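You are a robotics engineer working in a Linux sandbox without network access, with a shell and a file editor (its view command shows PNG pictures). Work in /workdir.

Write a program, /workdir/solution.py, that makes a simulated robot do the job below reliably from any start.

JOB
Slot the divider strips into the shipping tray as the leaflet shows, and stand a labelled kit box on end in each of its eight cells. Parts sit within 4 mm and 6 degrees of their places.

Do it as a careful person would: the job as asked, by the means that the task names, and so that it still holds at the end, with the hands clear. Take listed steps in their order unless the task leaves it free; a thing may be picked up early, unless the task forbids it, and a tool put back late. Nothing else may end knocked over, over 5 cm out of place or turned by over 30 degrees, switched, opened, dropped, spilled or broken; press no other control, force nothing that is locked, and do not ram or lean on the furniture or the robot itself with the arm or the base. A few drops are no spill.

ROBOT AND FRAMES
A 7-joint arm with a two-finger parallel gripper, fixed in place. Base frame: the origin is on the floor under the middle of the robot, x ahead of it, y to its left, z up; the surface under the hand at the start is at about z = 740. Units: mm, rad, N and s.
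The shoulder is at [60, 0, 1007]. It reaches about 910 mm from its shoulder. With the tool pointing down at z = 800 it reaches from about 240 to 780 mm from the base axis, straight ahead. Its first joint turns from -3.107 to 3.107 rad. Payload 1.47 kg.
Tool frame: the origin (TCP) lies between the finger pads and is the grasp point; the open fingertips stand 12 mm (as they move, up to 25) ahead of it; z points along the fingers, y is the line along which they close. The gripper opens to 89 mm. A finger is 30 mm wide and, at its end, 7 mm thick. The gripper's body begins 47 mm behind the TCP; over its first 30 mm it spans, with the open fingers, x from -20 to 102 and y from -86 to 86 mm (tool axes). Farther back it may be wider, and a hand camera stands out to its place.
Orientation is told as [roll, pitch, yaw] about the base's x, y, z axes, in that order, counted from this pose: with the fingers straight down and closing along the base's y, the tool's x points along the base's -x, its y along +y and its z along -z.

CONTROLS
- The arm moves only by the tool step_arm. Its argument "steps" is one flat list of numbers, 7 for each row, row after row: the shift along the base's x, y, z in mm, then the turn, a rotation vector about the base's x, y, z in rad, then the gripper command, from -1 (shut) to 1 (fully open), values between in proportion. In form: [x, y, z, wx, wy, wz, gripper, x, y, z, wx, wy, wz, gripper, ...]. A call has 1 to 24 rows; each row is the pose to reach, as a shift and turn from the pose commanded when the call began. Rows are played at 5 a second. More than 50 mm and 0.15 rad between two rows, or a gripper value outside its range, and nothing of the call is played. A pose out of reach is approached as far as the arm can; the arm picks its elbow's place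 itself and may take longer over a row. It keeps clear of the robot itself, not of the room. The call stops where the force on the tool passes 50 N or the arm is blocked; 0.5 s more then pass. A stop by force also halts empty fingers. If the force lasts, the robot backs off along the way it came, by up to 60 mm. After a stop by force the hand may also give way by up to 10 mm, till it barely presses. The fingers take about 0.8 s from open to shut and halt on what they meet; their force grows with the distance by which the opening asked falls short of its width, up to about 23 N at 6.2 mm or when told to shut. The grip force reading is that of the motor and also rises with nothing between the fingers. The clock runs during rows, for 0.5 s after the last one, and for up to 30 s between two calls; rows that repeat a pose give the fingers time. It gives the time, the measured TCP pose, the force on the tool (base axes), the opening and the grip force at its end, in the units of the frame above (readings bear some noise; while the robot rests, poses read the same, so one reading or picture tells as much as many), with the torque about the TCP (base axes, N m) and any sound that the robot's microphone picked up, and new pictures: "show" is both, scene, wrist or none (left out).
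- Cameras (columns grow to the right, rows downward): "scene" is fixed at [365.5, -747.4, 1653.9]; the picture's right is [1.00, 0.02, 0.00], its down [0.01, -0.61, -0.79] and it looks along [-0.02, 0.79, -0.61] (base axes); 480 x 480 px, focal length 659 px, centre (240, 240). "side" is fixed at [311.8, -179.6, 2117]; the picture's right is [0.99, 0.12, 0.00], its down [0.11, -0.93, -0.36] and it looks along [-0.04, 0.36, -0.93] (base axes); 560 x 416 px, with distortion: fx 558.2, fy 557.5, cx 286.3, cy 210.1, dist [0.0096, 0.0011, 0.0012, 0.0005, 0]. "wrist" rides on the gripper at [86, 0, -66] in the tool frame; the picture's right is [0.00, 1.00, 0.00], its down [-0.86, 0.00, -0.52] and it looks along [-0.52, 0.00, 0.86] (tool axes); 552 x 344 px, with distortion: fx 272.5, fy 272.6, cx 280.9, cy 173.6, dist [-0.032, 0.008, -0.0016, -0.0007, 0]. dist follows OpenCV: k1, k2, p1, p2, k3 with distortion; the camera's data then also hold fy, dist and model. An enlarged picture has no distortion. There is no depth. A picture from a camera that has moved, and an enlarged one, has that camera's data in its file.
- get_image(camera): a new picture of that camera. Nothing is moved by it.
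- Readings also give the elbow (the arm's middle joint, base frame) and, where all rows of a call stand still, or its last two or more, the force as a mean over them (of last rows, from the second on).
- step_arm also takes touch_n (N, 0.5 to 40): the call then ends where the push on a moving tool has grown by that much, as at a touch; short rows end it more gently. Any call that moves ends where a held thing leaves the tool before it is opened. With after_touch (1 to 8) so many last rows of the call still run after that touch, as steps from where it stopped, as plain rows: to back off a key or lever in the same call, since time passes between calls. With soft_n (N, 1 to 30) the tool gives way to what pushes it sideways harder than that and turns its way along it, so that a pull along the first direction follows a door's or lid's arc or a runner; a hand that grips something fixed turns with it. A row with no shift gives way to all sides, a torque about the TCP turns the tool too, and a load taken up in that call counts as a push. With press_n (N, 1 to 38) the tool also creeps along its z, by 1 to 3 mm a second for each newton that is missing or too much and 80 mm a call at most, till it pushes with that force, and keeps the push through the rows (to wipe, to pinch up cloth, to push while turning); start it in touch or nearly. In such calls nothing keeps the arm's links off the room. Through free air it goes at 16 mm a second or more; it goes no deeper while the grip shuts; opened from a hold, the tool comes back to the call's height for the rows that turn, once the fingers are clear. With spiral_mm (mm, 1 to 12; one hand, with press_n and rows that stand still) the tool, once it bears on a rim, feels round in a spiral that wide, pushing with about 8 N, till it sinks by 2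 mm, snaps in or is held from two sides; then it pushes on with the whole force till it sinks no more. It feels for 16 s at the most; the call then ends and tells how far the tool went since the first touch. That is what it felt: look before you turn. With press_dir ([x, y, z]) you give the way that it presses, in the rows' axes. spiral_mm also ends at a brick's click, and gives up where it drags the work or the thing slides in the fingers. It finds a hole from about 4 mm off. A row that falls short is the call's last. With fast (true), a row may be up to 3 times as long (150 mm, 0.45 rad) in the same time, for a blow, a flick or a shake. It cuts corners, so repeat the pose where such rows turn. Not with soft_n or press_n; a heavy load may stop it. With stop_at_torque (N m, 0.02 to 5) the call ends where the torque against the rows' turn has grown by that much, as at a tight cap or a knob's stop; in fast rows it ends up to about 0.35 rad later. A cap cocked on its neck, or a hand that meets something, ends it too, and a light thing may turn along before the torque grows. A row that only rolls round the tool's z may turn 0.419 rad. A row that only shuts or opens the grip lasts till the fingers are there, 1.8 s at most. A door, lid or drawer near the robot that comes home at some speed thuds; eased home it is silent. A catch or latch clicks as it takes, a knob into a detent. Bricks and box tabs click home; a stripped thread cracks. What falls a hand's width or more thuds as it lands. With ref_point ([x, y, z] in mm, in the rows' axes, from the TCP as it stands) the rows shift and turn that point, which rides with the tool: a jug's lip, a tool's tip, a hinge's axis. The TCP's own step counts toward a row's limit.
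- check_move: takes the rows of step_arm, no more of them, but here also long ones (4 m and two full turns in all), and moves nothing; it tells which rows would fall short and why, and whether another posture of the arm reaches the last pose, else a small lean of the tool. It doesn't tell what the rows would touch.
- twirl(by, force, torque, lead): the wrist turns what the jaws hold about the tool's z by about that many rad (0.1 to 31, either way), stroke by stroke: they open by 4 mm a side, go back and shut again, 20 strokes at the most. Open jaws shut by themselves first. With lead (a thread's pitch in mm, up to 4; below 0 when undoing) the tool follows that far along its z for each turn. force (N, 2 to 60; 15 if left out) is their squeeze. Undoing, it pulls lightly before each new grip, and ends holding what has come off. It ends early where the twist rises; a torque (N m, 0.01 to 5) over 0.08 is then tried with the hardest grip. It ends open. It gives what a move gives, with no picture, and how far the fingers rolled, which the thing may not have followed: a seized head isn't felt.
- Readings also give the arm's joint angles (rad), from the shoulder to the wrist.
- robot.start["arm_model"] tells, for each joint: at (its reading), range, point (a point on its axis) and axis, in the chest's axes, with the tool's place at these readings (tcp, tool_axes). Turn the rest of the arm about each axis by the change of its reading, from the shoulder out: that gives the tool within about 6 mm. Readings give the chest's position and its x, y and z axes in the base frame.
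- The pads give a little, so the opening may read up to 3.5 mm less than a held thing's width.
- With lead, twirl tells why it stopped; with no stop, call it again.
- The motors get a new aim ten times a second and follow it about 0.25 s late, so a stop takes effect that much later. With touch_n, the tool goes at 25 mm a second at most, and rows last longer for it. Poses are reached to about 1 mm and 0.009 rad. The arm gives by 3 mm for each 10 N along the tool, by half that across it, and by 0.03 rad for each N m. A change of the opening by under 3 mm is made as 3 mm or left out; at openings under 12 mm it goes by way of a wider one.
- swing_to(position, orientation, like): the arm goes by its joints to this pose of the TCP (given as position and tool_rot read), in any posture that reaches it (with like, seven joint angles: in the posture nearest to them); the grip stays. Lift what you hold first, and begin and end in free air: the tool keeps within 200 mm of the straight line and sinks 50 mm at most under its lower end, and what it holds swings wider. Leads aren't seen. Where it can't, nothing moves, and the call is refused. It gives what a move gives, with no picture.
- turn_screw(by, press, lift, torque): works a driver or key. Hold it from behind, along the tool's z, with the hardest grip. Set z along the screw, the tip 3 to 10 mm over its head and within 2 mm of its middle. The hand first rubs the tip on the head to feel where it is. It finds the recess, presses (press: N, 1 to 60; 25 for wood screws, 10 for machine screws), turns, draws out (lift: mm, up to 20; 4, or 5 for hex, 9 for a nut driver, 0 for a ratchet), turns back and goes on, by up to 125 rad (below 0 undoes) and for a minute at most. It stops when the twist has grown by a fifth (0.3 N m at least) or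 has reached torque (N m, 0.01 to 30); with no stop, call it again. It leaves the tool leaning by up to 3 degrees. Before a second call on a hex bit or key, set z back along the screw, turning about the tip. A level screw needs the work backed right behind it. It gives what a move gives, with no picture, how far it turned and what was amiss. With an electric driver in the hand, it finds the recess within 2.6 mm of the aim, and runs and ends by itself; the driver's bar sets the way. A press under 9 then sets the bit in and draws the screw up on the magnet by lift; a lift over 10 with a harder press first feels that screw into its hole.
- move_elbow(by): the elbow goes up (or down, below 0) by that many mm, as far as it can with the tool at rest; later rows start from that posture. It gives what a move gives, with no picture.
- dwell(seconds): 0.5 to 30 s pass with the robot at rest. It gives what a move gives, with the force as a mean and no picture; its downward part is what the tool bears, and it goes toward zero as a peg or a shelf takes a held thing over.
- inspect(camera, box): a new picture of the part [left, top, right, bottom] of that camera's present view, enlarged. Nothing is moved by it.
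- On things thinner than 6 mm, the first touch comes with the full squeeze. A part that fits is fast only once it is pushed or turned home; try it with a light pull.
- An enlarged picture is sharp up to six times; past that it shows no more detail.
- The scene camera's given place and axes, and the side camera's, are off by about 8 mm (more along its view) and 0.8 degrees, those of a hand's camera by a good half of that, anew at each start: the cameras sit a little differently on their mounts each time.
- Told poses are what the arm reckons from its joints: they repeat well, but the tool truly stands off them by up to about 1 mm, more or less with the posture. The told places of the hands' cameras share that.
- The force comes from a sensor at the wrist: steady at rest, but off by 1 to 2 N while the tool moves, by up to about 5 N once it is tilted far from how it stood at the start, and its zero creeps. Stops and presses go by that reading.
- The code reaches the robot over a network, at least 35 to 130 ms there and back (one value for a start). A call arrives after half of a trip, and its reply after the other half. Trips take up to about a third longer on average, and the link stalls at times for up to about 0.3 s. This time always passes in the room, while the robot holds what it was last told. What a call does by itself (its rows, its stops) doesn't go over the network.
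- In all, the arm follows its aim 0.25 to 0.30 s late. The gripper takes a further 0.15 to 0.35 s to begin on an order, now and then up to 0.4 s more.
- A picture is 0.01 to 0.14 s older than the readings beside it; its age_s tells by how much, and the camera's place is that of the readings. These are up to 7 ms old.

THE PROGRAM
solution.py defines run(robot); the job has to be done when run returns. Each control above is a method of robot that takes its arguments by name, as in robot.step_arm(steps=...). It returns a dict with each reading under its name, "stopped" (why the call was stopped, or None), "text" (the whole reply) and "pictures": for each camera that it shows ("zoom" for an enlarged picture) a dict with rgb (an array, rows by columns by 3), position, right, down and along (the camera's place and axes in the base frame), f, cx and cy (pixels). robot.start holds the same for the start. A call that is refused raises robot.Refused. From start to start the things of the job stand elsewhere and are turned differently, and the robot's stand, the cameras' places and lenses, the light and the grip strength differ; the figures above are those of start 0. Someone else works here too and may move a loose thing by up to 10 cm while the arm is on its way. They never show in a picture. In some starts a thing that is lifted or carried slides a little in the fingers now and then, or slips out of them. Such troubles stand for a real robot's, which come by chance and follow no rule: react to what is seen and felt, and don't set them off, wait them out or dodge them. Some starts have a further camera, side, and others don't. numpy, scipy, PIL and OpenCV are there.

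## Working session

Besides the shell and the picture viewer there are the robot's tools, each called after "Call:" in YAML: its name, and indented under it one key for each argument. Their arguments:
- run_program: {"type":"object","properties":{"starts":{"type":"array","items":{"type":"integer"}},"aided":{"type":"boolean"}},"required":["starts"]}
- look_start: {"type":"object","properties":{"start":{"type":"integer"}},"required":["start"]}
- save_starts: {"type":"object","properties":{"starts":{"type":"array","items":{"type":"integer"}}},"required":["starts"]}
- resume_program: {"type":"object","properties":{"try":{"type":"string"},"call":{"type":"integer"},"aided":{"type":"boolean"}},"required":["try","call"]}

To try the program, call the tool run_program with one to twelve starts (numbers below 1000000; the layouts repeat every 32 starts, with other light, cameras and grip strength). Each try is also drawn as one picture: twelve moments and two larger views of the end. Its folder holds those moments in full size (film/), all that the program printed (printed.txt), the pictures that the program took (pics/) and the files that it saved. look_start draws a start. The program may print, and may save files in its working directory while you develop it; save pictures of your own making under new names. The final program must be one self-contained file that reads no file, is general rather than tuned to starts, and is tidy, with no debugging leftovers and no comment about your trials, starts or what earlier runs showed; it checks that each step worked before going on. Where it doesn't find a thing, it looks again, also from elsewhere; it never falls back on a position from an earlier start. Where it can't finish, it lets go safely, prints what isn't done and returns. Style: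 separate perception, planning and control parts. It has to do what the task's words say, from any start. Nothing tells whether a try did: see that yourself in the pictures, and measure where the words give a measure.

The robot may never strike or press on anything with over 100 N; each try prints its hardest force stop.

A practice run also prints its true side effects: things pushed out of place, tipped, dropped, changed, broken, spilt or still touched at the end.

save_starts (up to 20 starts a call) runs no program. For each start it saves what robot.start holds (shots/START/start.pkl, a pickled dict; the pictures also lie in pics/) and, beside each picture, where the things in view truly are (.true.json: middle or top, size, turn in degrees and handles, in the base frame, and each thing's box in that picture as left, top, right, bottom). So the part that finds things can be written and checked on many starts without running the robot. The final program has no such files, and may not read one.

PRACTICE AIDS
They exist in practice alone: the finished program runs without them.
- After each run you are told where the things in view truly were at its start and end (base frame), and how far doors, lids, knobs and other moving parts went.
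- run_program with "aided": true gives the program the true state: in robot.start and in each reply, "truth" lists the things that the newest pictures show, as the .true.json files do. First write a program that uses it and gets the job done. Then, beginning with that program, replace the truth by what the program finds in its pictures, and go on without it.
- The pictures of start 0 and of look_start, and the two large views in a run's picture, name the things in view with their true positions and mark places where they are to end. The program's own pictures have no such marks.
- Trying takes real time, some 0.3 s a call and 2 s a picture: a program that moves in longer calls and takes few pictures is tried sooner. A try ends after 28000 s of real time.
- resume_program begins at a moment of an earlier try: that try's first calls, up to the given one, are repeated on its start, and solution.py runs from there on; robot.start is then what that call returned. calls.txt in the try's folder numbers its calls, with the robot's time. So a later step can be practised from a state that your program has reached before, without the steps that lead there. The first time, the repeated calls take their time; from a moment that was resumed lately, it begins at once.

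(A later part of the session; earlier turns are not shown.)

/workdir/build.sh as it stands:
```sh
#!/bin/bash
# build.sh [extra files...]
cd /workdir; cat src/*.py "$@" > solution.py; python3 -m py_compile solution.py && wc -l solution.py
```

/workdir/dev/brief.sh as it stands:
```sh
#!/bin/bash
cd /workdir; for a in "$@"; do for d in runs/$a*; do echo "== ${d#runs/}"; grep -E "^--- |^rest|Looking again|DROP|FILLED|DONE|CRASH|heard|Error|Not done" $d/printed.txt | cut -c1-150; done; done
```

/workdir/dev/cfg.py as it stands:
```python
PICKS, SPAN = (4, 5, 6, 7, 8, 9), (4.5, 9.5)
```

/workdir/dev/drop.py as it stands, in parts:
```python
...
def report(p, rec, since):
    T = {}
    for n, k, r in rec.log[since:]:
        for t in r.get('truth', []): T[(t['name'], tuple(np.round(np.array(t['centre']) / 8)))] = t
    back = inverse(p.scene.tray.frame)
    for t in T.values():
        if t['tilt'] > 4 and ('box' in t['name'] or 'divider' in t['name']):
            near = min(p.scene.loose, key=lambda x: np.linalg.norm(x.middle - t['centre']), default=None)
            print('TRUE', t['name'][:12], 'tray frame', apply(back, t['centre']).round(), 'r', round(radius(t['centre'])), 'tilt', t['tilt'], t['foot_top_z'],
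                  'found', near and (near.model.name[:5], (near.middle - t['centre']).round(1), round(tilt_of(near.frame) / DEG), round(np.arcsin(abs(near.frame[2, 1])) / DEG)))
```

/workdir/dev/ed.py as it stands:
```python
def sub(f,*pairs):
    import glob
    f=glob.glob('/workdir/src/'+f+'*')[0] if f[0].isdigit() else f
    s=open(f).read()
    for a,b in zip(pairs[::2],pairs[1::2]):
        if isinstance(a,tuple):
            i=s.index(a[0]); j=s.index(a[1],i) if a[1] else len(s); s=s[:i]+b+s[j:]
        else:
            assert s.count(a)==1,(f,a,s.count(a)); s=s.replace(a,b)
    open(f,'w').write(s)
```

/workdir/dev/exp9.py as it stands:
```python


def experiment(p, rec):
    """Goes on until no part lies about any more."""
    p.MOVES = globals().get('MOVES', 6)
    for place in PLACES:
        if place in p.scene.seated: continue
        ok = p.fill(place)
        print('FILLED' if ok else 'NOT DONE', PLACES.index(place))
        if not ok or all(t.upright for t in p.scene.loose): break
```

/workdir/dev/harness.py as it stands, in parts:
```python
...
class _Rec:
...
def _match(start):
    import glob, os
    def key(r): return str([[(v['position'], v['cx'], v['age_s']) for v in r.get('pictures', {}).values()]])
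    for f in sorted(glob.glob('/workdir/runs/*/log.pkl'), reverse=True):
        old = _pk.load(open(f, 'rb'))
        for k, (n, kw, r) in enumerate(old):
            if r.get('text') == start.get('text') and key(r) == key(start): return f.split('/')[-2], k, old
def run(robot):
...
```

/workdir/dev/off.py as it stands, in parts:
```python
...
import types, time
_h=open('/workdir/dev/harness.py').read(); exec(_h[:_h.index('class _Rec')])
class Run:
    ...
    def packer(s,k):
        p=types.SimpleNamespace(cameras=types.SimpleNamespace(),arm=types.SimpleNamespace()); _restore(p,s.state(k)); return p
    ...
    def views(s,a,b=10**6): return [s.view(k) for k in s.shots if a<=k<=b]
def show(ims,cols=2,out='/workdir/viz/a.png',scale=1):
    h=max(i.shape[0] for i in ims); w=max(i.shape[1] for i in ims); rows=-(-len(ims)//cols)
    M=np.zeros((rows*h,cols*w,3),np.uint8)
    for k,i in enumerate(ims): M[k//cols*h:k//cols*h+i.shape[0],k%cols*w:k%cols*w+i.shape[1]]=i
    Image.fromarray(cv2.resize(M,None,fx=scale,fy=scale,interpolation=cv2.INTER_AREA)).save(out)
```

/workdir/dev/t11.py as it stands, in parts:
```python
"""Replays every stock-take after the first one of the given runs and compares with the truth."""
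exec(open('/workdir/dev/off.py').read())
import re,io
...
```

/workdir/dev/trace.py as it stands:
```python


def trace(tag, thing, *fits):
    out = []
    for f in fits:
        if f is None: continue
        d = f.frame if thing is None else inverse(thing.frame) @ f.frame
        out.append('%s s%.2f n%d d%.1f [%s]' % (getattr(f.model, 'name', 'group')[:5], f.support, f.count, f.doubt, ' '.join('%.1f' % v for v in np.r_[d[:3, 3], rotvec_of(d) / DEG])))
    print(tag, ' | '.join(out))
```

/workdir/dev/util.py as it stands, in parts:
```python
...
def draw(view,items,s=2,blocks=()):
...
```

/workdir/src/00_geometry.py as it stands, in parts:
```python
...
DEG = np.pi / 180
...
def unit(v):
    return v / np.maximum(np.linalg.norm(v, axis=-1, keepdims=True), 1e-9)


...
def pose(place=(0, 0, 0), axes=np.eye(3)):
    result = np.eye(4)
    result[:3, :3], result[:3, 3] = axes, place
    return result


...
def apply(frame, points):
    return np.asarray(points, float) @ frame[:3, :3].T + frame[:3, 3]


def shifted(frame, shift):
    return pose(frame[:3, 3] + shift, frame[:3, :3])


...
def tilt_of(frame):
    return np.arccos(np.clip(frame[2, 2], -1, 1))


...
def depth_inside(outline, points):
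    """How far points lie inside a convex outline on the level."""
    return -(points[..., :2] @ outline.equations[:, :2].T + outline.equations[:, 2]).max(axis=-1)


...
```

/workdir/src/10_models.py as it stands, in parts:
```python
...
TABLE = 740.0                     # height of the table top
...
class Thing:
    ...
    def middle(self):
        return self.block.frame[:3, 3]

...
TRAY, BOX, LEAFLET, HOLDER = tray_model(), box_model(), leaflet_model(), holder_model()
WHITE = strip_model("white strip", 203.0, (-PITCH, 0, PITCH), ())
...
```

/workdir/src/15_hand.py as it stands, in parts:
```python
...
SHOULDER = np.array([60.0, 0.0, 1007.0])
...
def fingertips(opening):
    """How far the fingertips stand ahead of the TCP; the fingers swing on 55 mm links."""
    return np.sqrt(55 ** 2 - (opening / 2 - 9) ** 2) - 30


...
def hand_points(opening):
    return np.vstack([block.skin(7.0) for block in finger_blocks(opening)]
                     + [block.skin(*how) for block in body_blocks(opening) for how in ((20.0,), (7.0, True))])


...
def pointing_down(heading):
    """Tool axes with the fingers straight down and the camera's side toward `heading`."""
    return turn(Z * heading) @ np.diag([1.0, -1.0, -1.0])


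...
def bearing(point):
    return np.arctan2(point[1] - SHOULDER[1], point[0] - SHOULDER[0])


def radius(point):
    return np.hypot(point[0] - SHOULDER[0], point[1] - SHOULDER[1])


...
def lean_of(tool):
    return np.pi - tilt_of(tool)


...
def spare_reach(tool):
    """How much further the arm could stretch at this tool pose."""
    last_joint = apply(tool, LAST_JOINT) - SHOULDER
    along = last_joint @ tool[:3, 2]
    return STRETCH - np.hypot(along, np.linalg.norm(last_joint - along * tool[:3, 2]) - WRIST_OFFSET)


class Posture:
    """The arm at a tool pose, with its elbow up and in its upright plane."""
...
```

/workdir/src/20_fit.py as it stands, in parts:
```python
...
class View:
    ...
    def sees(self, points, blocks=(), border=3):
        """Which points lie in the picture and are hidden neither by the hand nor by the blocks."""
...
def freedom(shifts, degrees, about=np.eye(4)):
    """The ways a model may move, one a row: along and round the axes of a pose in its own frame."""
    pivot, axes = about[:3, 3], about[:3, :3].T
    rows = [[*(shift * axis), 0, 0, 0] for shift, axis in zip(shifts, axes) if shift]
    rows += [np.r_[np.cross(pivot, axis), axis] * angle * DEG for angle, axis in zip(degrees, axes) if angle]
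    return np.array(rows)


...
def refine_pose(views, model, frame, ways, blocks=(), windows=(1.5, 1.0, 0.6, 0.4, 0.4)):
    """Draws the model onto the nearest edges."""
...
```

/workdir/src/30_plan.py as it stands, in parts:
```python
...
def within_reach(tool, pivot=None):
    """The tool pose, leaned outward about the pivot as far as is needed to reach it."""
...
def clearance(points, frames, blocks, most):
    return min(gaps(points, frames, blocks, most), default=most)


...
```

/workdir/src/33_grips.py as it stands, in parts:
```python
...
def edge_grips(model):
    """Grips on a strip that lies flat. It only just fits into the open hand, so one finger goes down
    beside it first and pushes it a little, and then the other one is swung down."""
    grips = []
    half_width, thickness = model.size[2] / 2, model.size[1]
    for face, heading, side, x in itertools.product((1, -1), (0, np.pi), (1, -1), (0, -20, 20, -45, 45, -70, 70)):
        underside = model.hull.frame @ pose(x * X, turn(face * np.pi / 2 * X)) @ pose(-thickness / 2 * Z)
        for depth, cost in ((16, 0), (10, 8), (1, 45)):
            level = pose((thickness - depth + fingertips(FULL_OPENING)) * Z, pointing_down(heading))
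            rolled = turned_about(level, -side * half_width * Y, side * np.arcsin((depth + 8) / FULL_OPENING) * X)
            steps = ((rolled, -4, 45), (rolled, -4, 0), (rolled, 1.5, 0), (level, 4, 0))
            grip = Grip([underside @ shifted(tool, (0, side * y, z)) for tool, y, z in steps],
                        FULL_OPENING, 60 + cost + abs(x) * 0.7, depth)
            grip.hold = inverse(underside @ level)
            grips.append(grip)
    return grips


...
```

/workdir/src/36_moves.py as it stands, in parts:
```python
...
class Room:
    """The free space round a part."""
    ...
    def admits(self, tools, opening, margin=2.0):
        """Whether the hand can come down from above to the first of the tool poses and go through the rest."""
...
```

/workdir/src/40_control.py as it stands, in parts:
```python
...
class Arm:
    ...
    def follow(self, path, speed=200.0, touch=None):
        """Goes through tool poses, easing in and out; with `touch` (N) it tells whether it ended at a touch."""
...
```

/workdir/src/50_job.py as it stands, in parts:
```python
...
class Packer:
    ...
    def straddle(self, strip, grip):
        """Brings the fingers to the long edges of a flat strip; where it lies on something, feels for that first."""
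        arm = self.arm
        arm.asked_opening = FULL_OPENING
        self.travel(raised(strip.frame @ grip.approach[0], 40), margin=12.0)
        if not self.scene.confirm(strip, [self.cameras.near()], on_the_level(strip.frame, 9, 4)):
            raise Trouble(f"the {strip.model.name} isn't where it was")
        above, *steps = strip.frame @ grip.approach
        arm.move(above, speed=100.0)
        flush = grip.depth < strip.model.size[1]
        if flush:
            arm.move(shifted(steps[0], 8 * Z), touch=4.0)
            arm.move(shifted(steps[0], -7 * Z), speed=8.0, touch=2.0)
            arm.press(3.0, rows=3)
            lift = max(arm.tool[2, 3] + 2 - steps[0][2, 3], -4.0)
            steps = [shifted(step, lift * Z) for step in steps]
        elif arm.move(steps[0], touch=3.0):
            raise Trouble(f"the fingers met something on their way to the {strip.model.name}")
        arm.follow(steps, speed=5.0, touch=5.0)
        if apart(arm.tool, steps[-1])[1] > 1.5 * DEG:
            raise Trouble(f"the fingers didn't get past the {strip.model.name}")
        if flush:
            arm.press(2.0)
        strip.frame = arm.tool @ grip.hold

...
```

```bash
cd /workdir && head -8 runs/039_start65/printed.txt | cut -c1-200; for f in 039_start65 041_start46; do grep -A10 "depth 1 " runs/$f/printed.txt | cut -c1-150 | awk '/^---/{n=0} {n++} n==1||n>6'; done; grep -A50 "lean 90" runs/037_start45/printed.txt | cut -c1-150 | tail -44
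```

```text
resumed 028_start65 109
  #110 t308 [8.4, 557.5, 1178.6] [0.002, 0.299, 0.12] [0.1, 0.2, -0.4] 88.9 
Looking again: the arm fell short of its goal.
  #111 t309 [8.3, 557.5, 1178.6] [0.002, 0.299, 0.12] [0.1, 0.0, -0.2] 88.9 
  #112 t312 [355.9, 339.9, 1110.1] [0.0, 0.0, -0.717] [0.2, 0.1, -0.2] 88.9 
  #113 t316 [8.8, 557.0, 1058.6] [-0.002, 0.302, 0.115] [0.3, 0.0, -0.2] 88.9 
  #115 t318 [182.9, 546.5, 1058.8] [0.0, 0.295, -0.181] [0.3, 0.0, -0.1] 88.9 
  #116 t320 [183.1, 546.9, 1058.5] [0.002, 0.307, -0.199] [0.1, 0.1, -0.3] 88.9 
--- place 3 Take [649.33 272.92 765.3 ] tilt 89 cost 105 open 89.0 depth 1 lean 1 
  #141 t383 [654.6, 277.7, 779.3] [-0.106, 0.006, -0.934] [0.4, 0.0, 2.2] 89.1 
  #142 t386 [646.3, 270.0, 776.4] [-0.038, 0.009, -0.934] [-0.7, 0.1, 0.4] 88.9 row 14: the force on the tool changed by as much 
  #143 t388 [647.6, 270.7, 776.5] [-0.038, 0.009, -0.934] [0.6, 0.2, 2.1] 88.9 
  #144 t389 [647.6, 270.8, 777.6] [-0.038, 0.005, -0.934] [-0.5, -0.2, 4.2] 86.0 
Looking again: the fingers didn't close on the beige strip.
--
--- place 3 Take [645.85 269.71 765.08] tilt 89 cost 105 open 89.0 depth 1 lean 1 
  #169 t448 [641.1, 266.7, 778.5] [0.082, 0.0, -0.935] [0.3, 0.1, -0.4] 88.9 row 10: the force on the tool changed by as much 
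  #170 t449 [641.2, 266.8, 778.2] [0.078, 0.0, -0.936] [-1.5, -0.7, 4.1] 88.9 
  #171 t453 [649.2, 272.0, 774.3] [-0.005, 0.011, -0.934] [0.0, 0.4, 2.7] 89.1 
  #172 t454 [649.1, 271.8, 774.3] [-0.005, 0.011, -0.934] [0.2, 0.4, 1.1] 89.1 
  #173 t456 [649.0, 271.6, 775.1] [0.0, 0.008, -0.934] [-2.2, -1.0, 6.6] 88.0 
--- place 3 Take [542.85 139.49 764.31] tilt 90 cost 105 open 89.0 depth 1 lean 0 
  #188 t325 [534.5, 130.0, 779.1] [-0.103, -0.001, 2.438] [-2.0, 1.0, 3.3] 89.2 
  #189 t327 [538.0, 134.1, 779.5] [-0.105, 0.0, 2.444] [-0.2, 0.0, 0.2] 88.8 row 10: the force on the tool changed by as much 
Looking again: the fingers didn't get past the beige strip.
  #190 t328 [538.0, 134.1, 779.5] [-0.099, -0.009, 2.442] [-0.2, 0.1, 0.1] 88.8 
  #191 t330 [537.5, 134.1, 825.1] [-0.099, -0.007, 2.442] [0.0, 0.1, -0.1] 88.8 
--
--- place 3 Take [539.36 135.45 764.65] tilt 90 cost 105 open 89.0 depth 1 lean 0 
  #214 t390 [543.5, 140.0, 779.6] [0.099, -0.005, 2.447] [-0.3, -0.1, 1.0] 88.8 row 10: the force on the tool changed by as much 
  #215 t391 [544.0, 140.2, 778.8] [0.094, -0.002, 2.447] [0.0, -0.3, 3.0] 89.2 
  #216 t395 [536.6, 132.4, 777.8] [0.014, -0.002, 2.444] [-0.2, 0.4, 2.3] 88.8 row 14: the force on the tool changed by as much 
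  #217 t396 [537.1, 132.5, 777.3] [0.021, -0.005, 2.441] [-0.5, 0.2, 2.4] 88.8 
  #218 t397 [536.9, 131.9, 778.1] [0.03, -0.005, 2.44] [-1.6, -0.8, 5.1] 86.0 
--
--- place 3 Take [535.41 130.04 764.82] tilt 90 cost 105 open 89.0 depth 1 lean 0 
  #244 t466 [532.2, 125.1, 779.4] [0.103, 0.005, -0.702] [-1.3, 0.1, 3.7] 88.8 
  #245 t469 [536.9, 132.6, 775.2] [0.007, 0.005, -0.694] [-0.2, 0.2, 0.3] 88.8 
  #246 t470 [537.3, 132.7, 774.4] [0.002, 0.003, -0.694] [-0.8, 0.1, 2.5] 88.8 
  #247 t472 [537.8, 132.9, 774.9] [0.002, 0.0, -0.696] [-1.5, -0.3, 4.9] 88.0 
  #248 t474 [537.2, 132.5, 797.6] [0.002, 0.0, -0.696] [-0.3, 0.0, 0.0] 88.0 
  #97 t206 [340.0, 316.5, 916.1] [1.576, -0.004, 0.785] [-3.3, 0.5, 2.6] 4.0 
hold white s0.62 n125 d0.8 [0.9 -1.7 -3.0 -2.1 0.3 0.5] | white s0.80 n130 d1.1 [1.7 0.7 -1.9 0.1 -0.2 -0.3]
  #100 t210 [339.9, 316.6, 1011.3] [1.576, -0.004, 0.785] [-3.6, 0.5, 2.4] 4.0 
  #101 t214 [445.0, 298.2, 1011.2] [-0.028, -0.764, 2.391] [-1.3, 0.4, 2.3] 4.0 
  #102 t218 [551.1, 249.4, 1011.4] [0.044, -0.003, -2.3] [0.1, 0.2, -0.4] 4.0 
  #103 t221 [550.6, 249.0, 910.9] [0.042, -0.005, -2.302] [0.0, 0.0, -0.5] 4.0 
hold white s0.74 n272 d0.2 [-6.2 0.6 -2.0 0.9 3.4 -0.5] | white s0.74 n274 d0.2 [-6.3 0.7 -1.8 1.0 3.4 -0.5]
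confirm tray s0.91 n564 d0.1 [0.1 -0.3 0.0 0.0 0.0 -0.0]
  #106 t222 [550.7, 248.5, 910.8] [0.023, -0.063, -2.293] [0.5, 0.2, -0.2] 4.0 
  #107 t224 [550.5, 248.4, 910.4] [0.023, -0.063, -2.293] [0.3, 0.1, -0.1] 4.0 
  #108 t225 [550.5, 248.5, 910.4] [0.03, -0.068, -2.293] [0.4, 0.4, -0.5] 4.0 
  #109 t227 [549.5, 248.1, 910.6] [0.03, -0.068, -2.293] [0.1, 0.3, -0.4] 4.0 
hold white s0.68 n271 d0.3 [-0.5 0.6 1.0 0.5 0.9 -0.0] | white s0.68 n271 d0.3 [-0.5 0.6 1.0 0.5 0.9 -0.0]
confirm tray s0.90 n580 d0.1 [-0.0 0.0 0.0 0.0 0.0 -0.0]
  #112 t229 [551.1, 248.0, 909.3] [0.012, -0.077, -2.292] [0.5, -0.1, -0.6] 4.0 
  #113 t231 [551.1, 248.1, 909.4] [0.019, -0.08, -2.293] [0.2, 0.1, -0.2] 4.0 
  #114 t232 [550.2, 248.0, 909.3] [0.019, -0.08, -2.293] [0.4, 0.1, -0.6] 4.0 
  #115 t234 [550.8, 249.5, 891.0] [0.02, -0.08, -2.285] [0.1, -0.1, -0.2] 4.0 
hold white s0.70 n274 d0.3 [0.5 -0.1 -0.2 -0.2 -0.1 0.1] | white s0.70 n274 d0.3 [0.5 -0.1 -0.2 -0.2 -0.1 0.1]
confirm tray s0.95 n576 d0.1 [0.1 0.0 0.0 0.0 0.0 -0.0]
  #118 t236 [550.8, 248.7, 892.5] [0.019, -0.08, -2.293] [0.4, 0.2, -0.2] 4.0 
  #119 t238 [550.3, 247.9, 847.2] [0.016, -0.081, -2.292] [0.5, -0.1, -0.2] 4.0 row 2: the force on the tool changed by as much a
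left 23.1 
  #120 t241 [551.0, 248.4, 910.6] [0.018, -0.079, -2.292] [0.5, 0.0, -0.3] 4.0 
hold white s0.42 n161 d0.3 [-2.4 -0.2 -3.6 -0.1 0.1 0.1] | white s0.80 n295 d0.3 [13.3 0.0 14.9 0.0 -15.7 -0.0]
confirm tray s0.91 n525 d0.1 [0.3 -3.9 0.0 0.0 0.0 -0.2]
  #123 t242 [544.4, 241.5, 908.3] [0.021, 0.199, -2.29] [0.0, -0.4, -1.0] 4.0 
  #124 t244 [544.6, 241.6, 908.3] [0.016, 0.192, -2.3] [0.1, 0.2, -0.7] 4.0 
  #125 t246 [544.8, 241.4, 908.2] [0.028, 0.194, -2.297] [0.3, -0.1, -0.9] 4.0 
  #126 t247 [544.8, 241.3, 908.1] [0.021, 0.199, -2.299] [0.0, -0.2, -0.7] 4.0 
hold white s0.82 n296 d0.2 [0.1 -0.1 -0.7 -0.2 -0.2 0.0] | white s0.82 n297 d0.2 [0.1 -0.1 -0.7 -0.2 -0.2 0.0]
confirm tray s0.96 n567 d0.1 [0.1 -0.3 0.0 0.0 0.0 -0.0]
  #129 t250 [544.8, 241.3, 908.1] [0.021, 0.199, -2.299] [-0.1, -0.2, -0.7] 4.0 
  #130 t251 [544.8, 241.4, 908.1] [0.028, 0.194, -2.288] [-0.1, -0.2, -0.7] 4.0 
  #131 t253 [544.2, 240.2, 908.9] [0.028, 0.194, -2.298] [-0.1, 0.1, -1.0] 4.0 
  #132 t254 [544.6, 241.3, 891.3] [0.021, 0.201, -2.298] [0.0, -0.3, -0.8] 4.0 
hold white s0.81 n283 d0.2 [0.4 -0.2 -0.2 0.0 -0.2 -0.1] | white s0.78 n270 d0.2 [-1.2 -0.2 0.4 0.1 1.1 -0.2]
confirm tray s0.98 n571 d0.1 [-0.1 0.0 0.0 0.0 0.0 0.0]
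  #135 t256 [544.7, 241.3, 891.7] [0.021, 0.201, -2.298] [-0.1, -0.5, -0.6] 4.0 
  #136 t260 [544.7, 240.5, 822.3] [0.024, 0.206, -2.297] [0.0, -0.2, -0.7] 4.0 
left -2.0 
  #137 t261 [544.7, 240.6, 822.3] [0.031, 0.201, -2.297] [0.2, -0.6, -0.8] 16.0 
  #138 t263 [544.9, 241.2, 867.4] [0.031, 0.201, -2.297] [-0.2, -0.5, -0.9] 16.0 
  #139 t266 [545.2, 241.0, 980.3] [0.03, 0.206, -2.295] [0.1, 0.0, -0.7] 88.4 
```

```bash
cd /workdir && python3 - <<'EOF'
exec(open('/workdir/dev/ed.py').read())
sub('/workdir/dev/harness.py',"and key(r) == key(start): return","and key(r) == key(start) and abs([q for _, _, q in old[:k + 1] if 't' in q][-1]['t'] - start['t']) < 40 and np.allclose([q for _, _, q in old[:k + 1] if 't' in q][-1]['position'], start['position'], atol=1): return")
exec(open('/workdir/dev/off.py').read())
R=Run('037_start45')
V=R.views(116,117)
st=R.packer(118)
F=R.packer(117).scene
s=[t for t in F.loose if t.model is WHITE][0]
print(s.middle, tilt_of(s.frame)/DEG)
for v in R.views(104,117): print(v.call,[(t['centre'],t['tilt'],t['foot_top_z']) for t in v.truth if 'white' in t['name']])
fit=refine_pose(V,WHITE,s.frame,freedom((1,1,1),(1,1,1)))
ft=refine_pose(V,TRAY,F.tray.frame,freedom((.1,.1,.1),(0,0,0)))
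ims=[draw(v,[(WHITE,fit),(TRAY,ft)],2) for v in V]
show(ims,2,scale=.7)
EOF
```

```text
[520.53 214.92 857.86] 0.09645545101114252
104 [([522.0, 215.0, 877.0], 4, [827.0, 926.0])]
105 [([522.0, 215.0, 877.0], 4, [828.0, 926.0])]
110 [([520.0, 212.0, 879.0], 2, [833.0, 924.0])]
111 [([520.0, 212.0, 879.0], 2, [833.0, 924.0])]
116 [([521.0, 213.0, 860.0], 2, [813.0, 907.0])]
117 [([520.0, 213.0, 860.0], 2, [813.0, 907.0])]
```

View /workdir/viz/a.png

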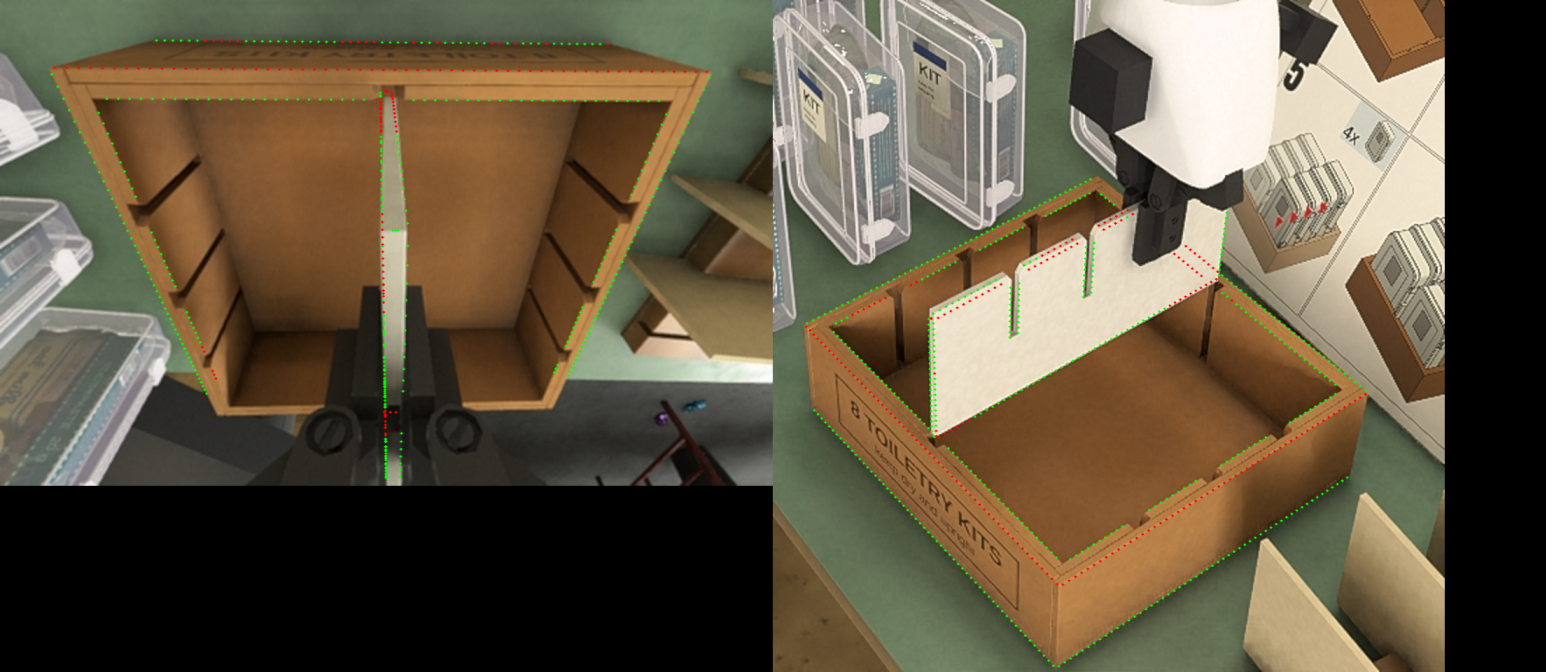

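```bash
cd /workdir && python3 - <<'EOF'
exec(open('/workdir/dev/ed.py').read())
sub('33','(rolled, 1.5, 0), (level, 4, 0))','(rolled, 1, 0), (level, 4 + 4 * (depth < thickness), 0))')
sub('50','arm.follow(steps, speed=5.0, touch=5.0)','arm.follow(steps, speed=5.0, touch=9.0)')
EOF
echo "MOVES = 9" > dev/cfg.py; ./build.sh dev/trace.py dev/cfg.py dev/exp9.py dev/harness.py
```

```text
2243 solution.py
```

Call:
resume_program:
  try: "029_start74"
  call: 221
  aided: true

```text
start 74: the program ran to its end; ended at 435 s after 41 calls; force stops 0; side effects: none; picture: runs/042_start74/film.png
truly, at the start (base frame, mm): shipping tray middle [518.0, 324.0, 775.0], turned -51.0 degrees; white divider strip middle [602.0, 75.0, 789.0], turned -73.0 degrees; beige divider strip middle [660.0, 92.0, 789.0], turned -73.0 degrees; beige divider strip middle [717.0, 110.0, 789.0], turned -73.0 degrees; beige divider strip middle [775.0, 127.0, 789.0], turned -73.0 degrees; labelled kit box middle [260.0, 376.0, 815.0], turned -41.0 degrees; labelled kit box middle [312.0, 455.0, 815.0], turned -56.0 degrees; labelled kit box middle [365.0, 537.0, 815.0], turned -37.0 degrees; labelled kit box middle [477.0, 627.0, 815.0], turned -42.0 degrees; labelled kit box middle [167.0, 480.0, 815.0], turned -28.0 degrees; labelled kit box middle [239.0, 553.0, 815.0], turned -35.0 degrees; labelled kit box middle [271.0, 621.0, 815.0], turned -45.0 degrees; labelled kit box middle [305.0, 678.0, 815.0], turned -45.0 degrees; strip holder middle [689.0, 101.0, 751.0], turned -73.0 degrees
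truly, at the end (base frame, mm): shipping tray middle [520.0, 322.0, 775.0], turned -51.0 degrees; white divider strip middle [521.0, 321.0, 791.0], turned 39.0 degrees; beige divider strip middle [560.0, 353.0, 791.0], turned -51.0 degrees; beige divider strip middle [521.0, 321.0, 791.0], turned -51.0 degrees; beige divider strip middle [482.0, 290.0, 791.0], turned -51.0 degrees; labelled kit box middle [260.0, 376.0, 815.0], turned -41.0 degrees; labelled kit box middle [506.0, 379.0, 820.0], turned -51.0 degrees; labelled kit box middle [545.0, 411.0, 820.0], turned -51.0 degrees; labelled kit box middle [477.0, 627.0, 815.0], turned -42.0 degrees; labelled kit box middle [167.0, 480.0, 815.0], turned -28.0 degrees; labelled kit box middle [239.0, 553.0, 815.0], turned -35.0 degrees; labelled kit box middle [271.0, 621.0, 815.0], turned -45.0 degrees; labelled kit box middle [305.0, 678.0, 815.0], turned -45.0 degrees; leaflet middle [729.0, 447.0, 873.0], turned -46.0 degrees; strip holder middle [691.0, 102.0, 751.0], turned -73.0 degrees
```

Call:
resume_program:
  try: "029_start71"
  call: 221
  aided: true

```text
start 71: the program ran to its end; ended at 805 s after 258 calls; force stops 0; side effects: none; picture: runs/043_start71/film.png
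truly, at the start (base frame, mm): shipping tray middle [450.0, 303.0, 775.0], turned -46.0 degrees; white divider strip middle [593.0, 3.0, 789.0], turned -51.0 degrees; beige divider strip middle [640.0, 41.0, 789.0], turned -51.0 degrees; beige divider strip middle [686.0, 79.0, 789.0], turned -51.0 degrees; beige divider strip middle [733.0, 116.0, 789.0], turned -51.0 degrees; labelled kit box middle [211.0, 355.0, 815.0], turned -45.0 degrees; labelled kit box middle [264.0, 432.0, 815.0], turned -44.0 degrees; labelled kit box middle [337.0, 460.0, 815.0], turned -36.0 degrees; labelled kit box middle [423.0, 574.0, 815.0], turned -31.0 degrees; labelled kit box middle [115.0, 465.0, 815.0], turned -26.0 degrees; labelled kit box middle [188.0, 527.0, 815.0], turned -45.0 degrees; labelled kit box middle [253.0, 596.0, 815.0], turned -52.0 degrees; labelled kit box middle [346.0, 683.0, 815.0], turned 45.0 degrees
truly, at the end (base frame, mm): shipping tray middle [449.0, 303.0, 775.0], turned -46.0 degrees; white divider strip middle [449.0, 302.0, 791.0], turned 44.0 degrees; beige divider strip middle [449.0, 303.0, 791.0], turned -46.0 degrees; beige divider strip middle [485.0, 338.0, 791.0], turned -46.0 degrees; beige divider strip middle [413.0, 268.0, 791.0], turned -46.0 degrees; labelled kit box middle [395.0, 325.0, 820.0], turned -47.0 degrees; labelled kit box middle [432.0, 213.0, 820.0], turned -46.0 degrees; labelled kit box middle [466.0, 393.0, 820.0], turned -46.0 degrees; labelled kit box middle [361.0, 289.0, 820.0], turned -47.0 degrees; labelled kit box middle [540.0, 317.0, 820.0], turned -47.0 degrees; labelled kit box middle [504.0, 281.0, 820.0], turned -47.0 degrees; labelled kit box middle [429.0, 358.0, 820.0], turned -46.0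 degrees; labelled kit box middle [467.0, 246.0, 820.0], turned -46.0 degrees; strip holder middle [663.0, 60.0, 751.0], turned -51.0 degrees; leaflet middle [711.0, 399.0, 873.0], turned -45.0 degrees
```

Call:
resume_program:
  try: "029_start77"
  call: 201
  aided: true

```text
start 77: the program ran to its end; ended at 1032 s after 371 calls; force stops 0; side effects: none; picture: runs/044_start77/film.png
truly, at the start (base frame, mm): shipping tray middle [520.0, 214.0, 775.0], turned -42.0 degrees; white divider strip middle [653.0, -35.0, 789.0], turned -50.0 degrees; beige divider strip middle [699.0, 4.0, 789.0], turned -50.0 degrees; beige divider strip middle [745.0, 42.0, 789.0], turned -50.0 degrees; beige divider strip middle [791.0, 81.0, 789.0], turned -50.0 degrees; labelled kit box middle [294.0, 290.0, 815.0], turned -49.0 degrees; labelled kit box middle [345.0, 375.0, 815.0], turned -45.0 degrees; labelled kit box middle [407.0, 420.0, 815.0], turned -35.0 degrees; labelled kit box middle [518.0, 472.0, 815.0], turned -46.0 degrees; labelled kit box middle [207.0, 394.0, 815.0], turned -25.0 degrees; labelled kit box middle [260.0, 454.0, 815.0], turned -46.0 degrees; labelled kit box middle [276.0, 531.0, 815.0], turned -38.0 degrees; labelled kit box middle [491.0, 610.0, 815.0], turned 79.0 degrees; strip holder middle [722.0, 23.0, 751.0], turned -50.0 degrees
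truly, at the end (base frame, mm): shipping tray middle [520.0, 214.0, 775.0], turned -42.0 degrees; white divider strip middle [521.0, 214.0, 791.0], turned 48.0 degrees; beige divider strip middle [521.0, 215.0, 791.0], turned -42.0 degrees; beige divider strip middle [554.0, 252.0, 791.0], turned -42.0 degrees; beige divider strip middle [487.0, 177.0, 791.0], turned 139.0 degrees; labelled kit box middle [497.0, 267.0, 820.0], turned -42.0 degrees; labelled kit box middle [530.0, 306.0, 820.0], turned -41.0 degrees; labelled kit box middle [545.0, 162.0, 820.0], turned -42.0 degrees; labelled kit box middle [599.0, 539.0, 761.0], turned -51.0 degrees; labelled kit box middle [430.0, 195.0, 820.0], turned -42.0 degrees; labelled kit box middle [463.0, 231.0, 820.0], turned -42.0 degrees; labelled kit box middle [610.0, 234.0, 820.0], turned -42.0 degrees; labelled kit box middle [577.0, 197.0, 820.0], turned -42.0 degrees
```

```bash
cd /workdir && dev/brief.sh 042 043 044
```

```text
== 042_start74
--- place 5 Take [416.45 456.8  826.27] tilt 32 cost 13 open 64.0 depth None lean 32 
FILLED 5
== 043_start71
--- place 5 Take [252.2  596.04 815.  ] tilt 0 cost 0 open 58.0 depth None lean 0 
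FILLED 5
--- place 6 Take [210.24 354.3  815.  ] tilt 0 cost 0 open 58.0 depth None lean 0 
FILLED 6
--- place 7 Take [422.04 574.21 815.  ] tilt 0 cost 0 open 58.0 depth None lean 0 
FILLED 7
--- place 8 Take [114.09 464.17 815.  ] tilt 0 cost 0 open 58.0 depth None lean 0 
FILLED 8
--- place 9 Take [112.76 581.83 814.88] tilt 0 cost 0 open 58.0 depth None lean 0 
FILLED 9
--- place 10 Take [345.04 682.34 815.  ] tilt 0 cost 12 open 58.0 depth None lean 12 
FILLED 10
--- place 11 Take [258.67 442.26 789.03] tilt 90 cost 29 open 64.0 depth None lean 45 
rest [257.86 442.07 740.  ] tilt 0 lean 45 
Looking again: the kit box wasn't seen where it was put down.
--- place 11 Take [291.85 465.04 815.37] tilt 0 cost 0 open 58.0 depth None lean 0 
FILLED 11
== 044_start77
--- place 4 Take [381.03 385.69 815.69] tilt 0 cost 0 open 58.0 depth None lean 0 
FILLED 4
--- place 5 Take [294.1  289.26 815.  ] tilt 0 cost 0 open 58.0 depth None lean 0 
FILLED 5
--- place 6 Take [259.42 454.14 815.  ] tilt 0 cost 0 open 58.0 depth None lean 0 
FILLED 6
--- place 7 Take [206.7  393.38 815.  ] tilt 0 cost 0 open 58.0 depth None lean 0 
FILLED 7
--- place 8 Take [275.36 530.89 815.  ] tilt 0 cost 0 open 58.0 depth None lean 0 
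FILLED 8
--- place 9 Take [490.59 608.95 815.  ] tilt 0 cost 12 open 58.0 depth None lean 12 
FILLED 9
--- place 10 Slide [450.18 466.33 761.1 ] tilt 90 
--- place 10 Roll [402.6  482.28 760.96] tilt 90 
Looking again: the arm fell short of its goal.
--- place 10 Take [336.09 534.27 788.84] tilt 90 cost 45 open 64.0 depth None lean 0 
rest [288.85 475.17 789.  ] tilt 90 lean 0 
--- place 10 Take [335.89 534.61 789.  ] tilt 90 cost 48 open 64.0 depth None lean 15 
rest [335.63 535.15 740.  ] tilt 0 lean 74 
--- place 10 Take [335.91 536.44 815.  ] tilt 0 cost 0 open 58.0 depth None lean 0 
FILLED 10
Looking again: no kit box is there to be taken.
Looking again: no kit box is there to be taken.
NOT DONE 11
```

```bash
cd /workdir && grep -A20 "^--- place 11 Take .258" runs/043_start71/printed.txt | cut -c1-150; grep -A9 "Slide" runs/044_start77/printed.txt | cut -c1-150; grep -A20 "Roll" runs/044_start77/printed.txt | cut -c1-200
```

```text
--- place 11 Take [258.67 442.26 789.03] tilt 90 cost 29 open 64.0 depth None lean 45 
  #406 t674 [200.4, 472.6, 880.5] [0.002, 0.78, 2.672] [-0.5, -0.1, -0.3] 63.5 
  #407 t678 [243.7, 449.2, 830.7] [0.012, 0.787, 2.686] [-0.9, -0.1, 0.0] 63.5 
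  #408 t680 [243.3, 449.5, 830.8] [0.012, 0.787, 2.688] [-1.2, 0.1, -0.1] 41.9 
  #409 t682 [243.8, 449.7, 854.3] [0.012, 0.785, 2.686] [-1.1, 0.0, -1.8] 41.9 
hold kit b s0.81 n323 d0.4 [0.6 -0.4 0.9 0.4 -0.2 -0.2] | kit b s0.77 n303 d0.4 [0.8 -0.6 1.6 0.2 -0.4 -0.2]
rest [257.86 442.07 740.  ] tilt 0 lean 45 
  #412 t687 [292.0, 465.8, 847.7] [-0.005, -0.782, -2.552] [-0.5, 0.2, 0.2] 41.9 
hold kit b s0.16 n63 d1.0 [5.9 -5.5 -0.9 -2.6 -1.2 2.5] | kit b s0.24 n107 d0.7 [31.6 -3.3 -11.8 -2.0 -13.2 2.0]
  #415 t689 [292.3, 465.5, 847.6] [-0.007, -0.784, -2.55] [-0.5, 0.2, 1.3] 41.9 row 1: the force on the tool changed by as much a
  #416 t690 [291.8, 465.5, 848.2] [0.003, -0.786, -2.559] [-0.7, 0.1, 1.3] 52.4 
  #417 t692 [291.7, 465.1, 892.3] [0.005, -0.786, -2.559] [-0.6, 0.1, 0.4] 52.4 
confirm kit b s0.22 n118 d0.5 [-0.6 0.7 0.0 0.0 0.0 5.1]
Looking again: the kit box wasn't seen where it was put down.
  #420 t694 [291.7, 465.1, 892.1] [0.005, -0.786, -2.559] [-0.5, 0.2, 0.7] 57.7 
  #421 t696 [291.8, 465.2, 937.2] [0.005, -0.786, -2.559] [-0.4, 0.0, 0.9] 57.7 
  #422 t699 [287.7, 456.8, 1116.7] [-0.178, -0.511, -2.443] [-0.3, -0.4, 0.6] 88.3 
  #423 t702 [415.5, 276.3, 1110.1] [0.0, 0.002, -0.906] [-0.9, -0.6, 0.0] 88.3 
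  #424 t706 [215.8, 422.8, 1024.3] [-0.004, -0.004, 0.452] [-0.5, -0.1, 0.5] 88.3 
  #426 t709 [310.8, 418.5, 1021.6] [-0.002, 0.501, -0.424] [-0.6, -0.3, 0.1] 88.3 
  #428 t710 [310.4, 418.6, 1023.8] [-0.002, 0.499, -0.424] [-0.8, 0.0, 0.0] 88.3 
--- place 10 Slide [450.18 466.33 761.1 ] tilt 90 
  #390 t650 [450.4, 466.7, 905.0] [-0.002, 0.005, -2.271] [0.0, 0.0, 0.1] 88.8 
  #391 t652 [450.2, 465.9, 843.9] [0.003, -0.001, -2.262] [0.2, 0.2, 0.1] 88.8 
  #392 t654 [450.2, 465.9, 843.9] [0.003, -0.001, -2.264] [0.2, 0.3, 0.1] 50.0 
  #393 t655 [450.2, 466.4, 815.3] [-0.004, -0.007, -2.271] [0.2, 0.2, 0.2] 50.0 
  #394 t658 [450.7, 466.6, 804.6] [0.002, -0.002, -2.27] [0.1, 0.2, 0.0] 50.0 row 8: the force on the tool changed by as much a
  #395 t659 [450.9, 467.1, 804.4] [0.002, 0.002, -2.271] [0.1, -1.2, 5.5] 50.4 
  #396 t661 [404.2, 483.7, 804.4] [0.0, 0.003, -2.038] [1.9, 0.0, 4.4] 50.4 
  #397 t663 [402.7, 483.4, 821.4] [-0.004, 0.0, -2.037] [0.2, 0.2, -0.1] 50.0 
  #398 t664 [402.7, 483.4, 821.4] [-0.004, 0.0, -2.037] [0.2, 0.1, 0.0] 56.0 
--- place 10 Roll [402.6  482.28 760.96] tilt 90 
  #428 t750 [415.5, 472.8, 911.5] [-0.278, -0.002, -2.227] [0.3, -0.1, -0.2] 88.8 
  #429 t751 [413.6, 472.8, 830.5] [-0.279, -0.002, -2.227] [0.3, 0.0, -0.1] 88.8 
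confirm kit b s0.86 n313 d0.2 [0.5 0.0 -0.7 0.0 -0.1 -0.0]
  #431 t754 [415.8, 472.3, 786.4] [-0.279, -0.002, -2.236] [0.2, 0.1, 0.0] 88.8 
  #432 t755 [407.3, 478.3, 786.7] [-0.281, 0.005, -2.227] [0.3, -0.1, -0.1] 88.8 
  #433 t757 [408.7, 480.4, 779.5] [-0.295, 0.011, -2.225] [-2.0, -2.8, 13.2] 89.2 
  #434 t761 [378.1, 506.1, 804.3] [0.297, 0.012, -2.23] [0.1, -2.4, 16.3] 89.6 
  #435 t766 [342.3, 531.7, 808.5] [0.917, 0.0, -2.222] [0.3, 1.3, 11.7] 89.6 
  #436 t768 [332.1, 538.6, 804.9] [1.099, -0.004, -2.215] [0.9, 2.9, 11.4] 89.2 
  #438 t770 [312.1, 550.7, 808.3] [1.093, -0.014, -2.218] [0.1, -0.1, -0.1] 88.8 
Looking again: the arm fell short of its goal.
  #439 t771 [311.8, 551.0, 808.8] [1.093, -0.012, -2.217] [0.2, -0.1, -0.1] 88.8 
  #440 t774 [269.4, 581.8, 836.6] [1.073, 0.056, -2.217] [0.0, 0.0, -0.1] 88.8 
  #441 t777 [266.5, 576.4, 1112.1] [1.0, 0.33, -2.231] [0.1, 0.0, 0.0] 88.8 
  #442 t780 [467.8, 190.0, 1110.1] [0.002, 0.002, -1.134] [0.3, 0.1, 0.4] 88.8 
  #443 t783 [358.3, 470.4, 1024.4] [-0.002, 0.0, 0.254] [0.2, -0.1, 0.0] 88.8 
  #445 t786 [450.5, 447.4, 1021.6] [0.0, 0.496, -0.619] [0.2, 0.2, 0.0] 88.8 
  #447 t788 [450.4, 447.6, 1025.4] [0.0, 0.496, -0.618] [0.3, -0.1, -0.1] 88.8 
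  #448 t792 [428.2, 519.7, 1024.1] [-0.004, 0.002, -2.19] [0.4, -0.1, 0.1] 88.8 
  #450 t796 [472.5, 433.9, 1011.5] [0.0, -0.199, 2.527] [0.3, 0.1, 0.1] 88.8 
```

```bash
cd /workdir && python3 - <<'EOF'
exec(open('/workdir/dev/off.py').read())
R=Run('043_start71')
V=R.views(410,419)
for v in V: print(v.call,[(t['centre'],t['tilt'],t['foot_top_z']) for t in v.truth if 'box' in t['name'] and t['centre'][0]<330])
show([v.rgb.astype(np.uint8) for v in V[::2]+V[1::2]],3,scale=.7)
EOF
```

```text
410 [([259.0, 442.0, 813.0], 90, [763.0, 862.0])]
411 [([259.0, 442.0, 812.0], 90, [763.0, 862.0])]
413 [([265.0, 447.0, 826.0], 27, [737.0, 915.0])]
414 [([265.0, 447.0, 826.0], 27, [737.0, 915.0])]
418 [([292.0, 466.0, 815.0], 0, [740.0, 890.0])]
419 [([292.0, 466.0, 815.0], 0, [740.0, 890.0])]
```

View /workdir/viz/a.png

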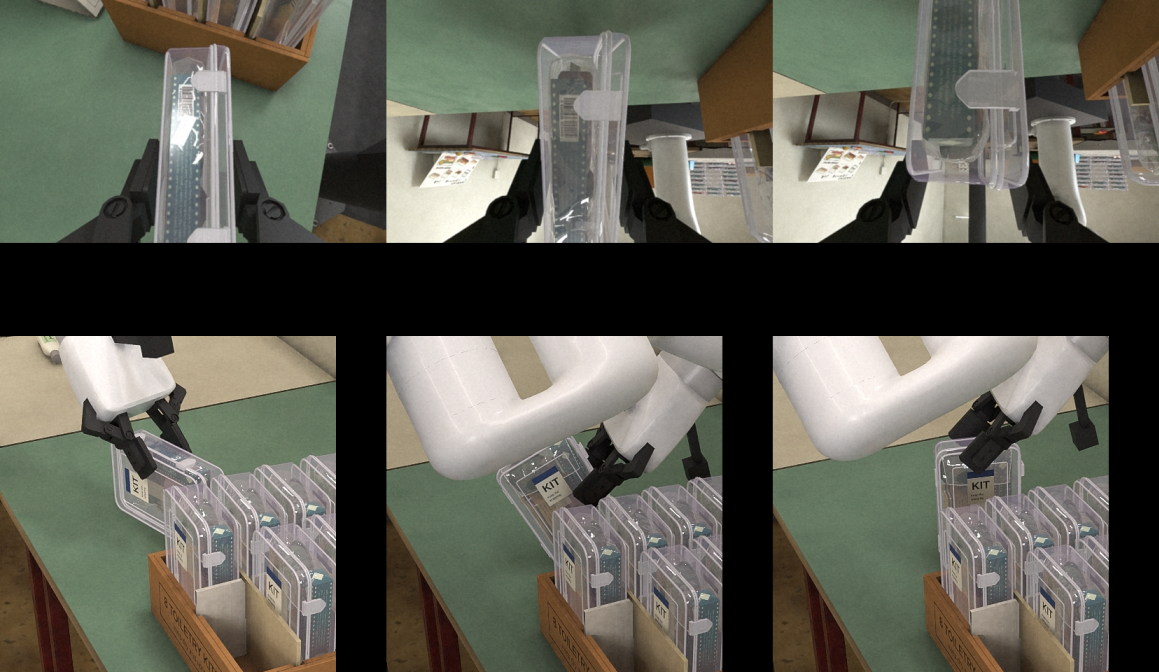

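```bash
cd /workdir && python3 - <<'EOF'
exec(open('/workdir/dev/off.py').read())
R=Run('044_start77'); n=len(R.log)-1; sc=R.packer(n).scene
part=sc.loose[0]; room=Room(sc,part); print(part.middle, radius(part.middle), clearance(BOX.skin,[part.frame],room.things,50), depth_inside(sc.table,part.middle))
for off in (0,25):
  top=part.middle+21*Z-off*unit((part.middle-SHOULDER)*(1,1,0))
  for tw in (0,45,-45,90,-90,135,-135):
    tool = pose(top + fingertips(50) * Z, pointing_down(bearing(top) + tw * DEG))
    tool = shifted(within_reach(shifted(tool, 40 * Z), top + 40 * Z), -36 * Z)
    P=Posture(tool); low=apply(tool,hand_points(50.))
    print(off,tw,'lean %.0f'%(lean_of(tool)/DEG),P.easy,'%.0f'%spare_reach(tool),'hand %.0f spine %.0f bounds %.0f'%(clearance(hand_points(50.),[tool],room.blocks,60),clearance(P.spine,[np.eye(4)],room.blocks,200),depth_inside(room.bounds,low[low[:,2]<TABLE+300]).min()), room.admits([tool],50.))
print([k for k,(n,kw,r) in enumerate(R.log) if n=='swing_to'])
V=[v for v in R.views(n-45) if v.cam=='wrist' and v.sees(part.middle[None])[0]]
show([draw(v,[(BOX,part.frame),(LEAFLET,sc.fixtures[LEAFLET].frame)],1) for v in V[:4]],2)
EOF
```

```text
[599.07 539.63 761.19] 762.7621680954451 27.890980719038478 82.26894866646171
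0 0 lean 10 True 4 hand -1 spine 159 bounds -17 False
0 45 lean 10 True 4 hand -0 spine 159 bounds -7 False
0 -45 lean 10 True 4 hand -1 spine 159 bounds -18 False
0 90 lean 10 True 4 hand 17 spine 159 bounds 27 True
0 -90 lean 10 True 4 hand -2 spine 159 bounds 27 False
0 135 lean 10 True 4 hand -0 spine 159 bounds 30 False
0 -135 lean 10 True 4 hand -2 spine 159 bounds 26 False
25 0 lean 5 True 4 hand -1 spine 165 bounds 0 False
25 45 lean 5 True 4 hand -1 spine 165 bounds 10 False
25 -45 lean 5 True 4 hand -1 spine 165 bounds -1 False
25 90 lean 5 True 4 hand 18 spine 165 bounds 44 True
25 -90 lean 5 True 4 hand -2 spine 165 bounds 44 False
25 135 lean 5 True 4 hand 2 spine 165 bounds 45 False
25 -135 lean 5 True 4 hand -2 spine 165 bounds 40 False
[2, 59, 158, 175, 360, 401, 442, 545]
```

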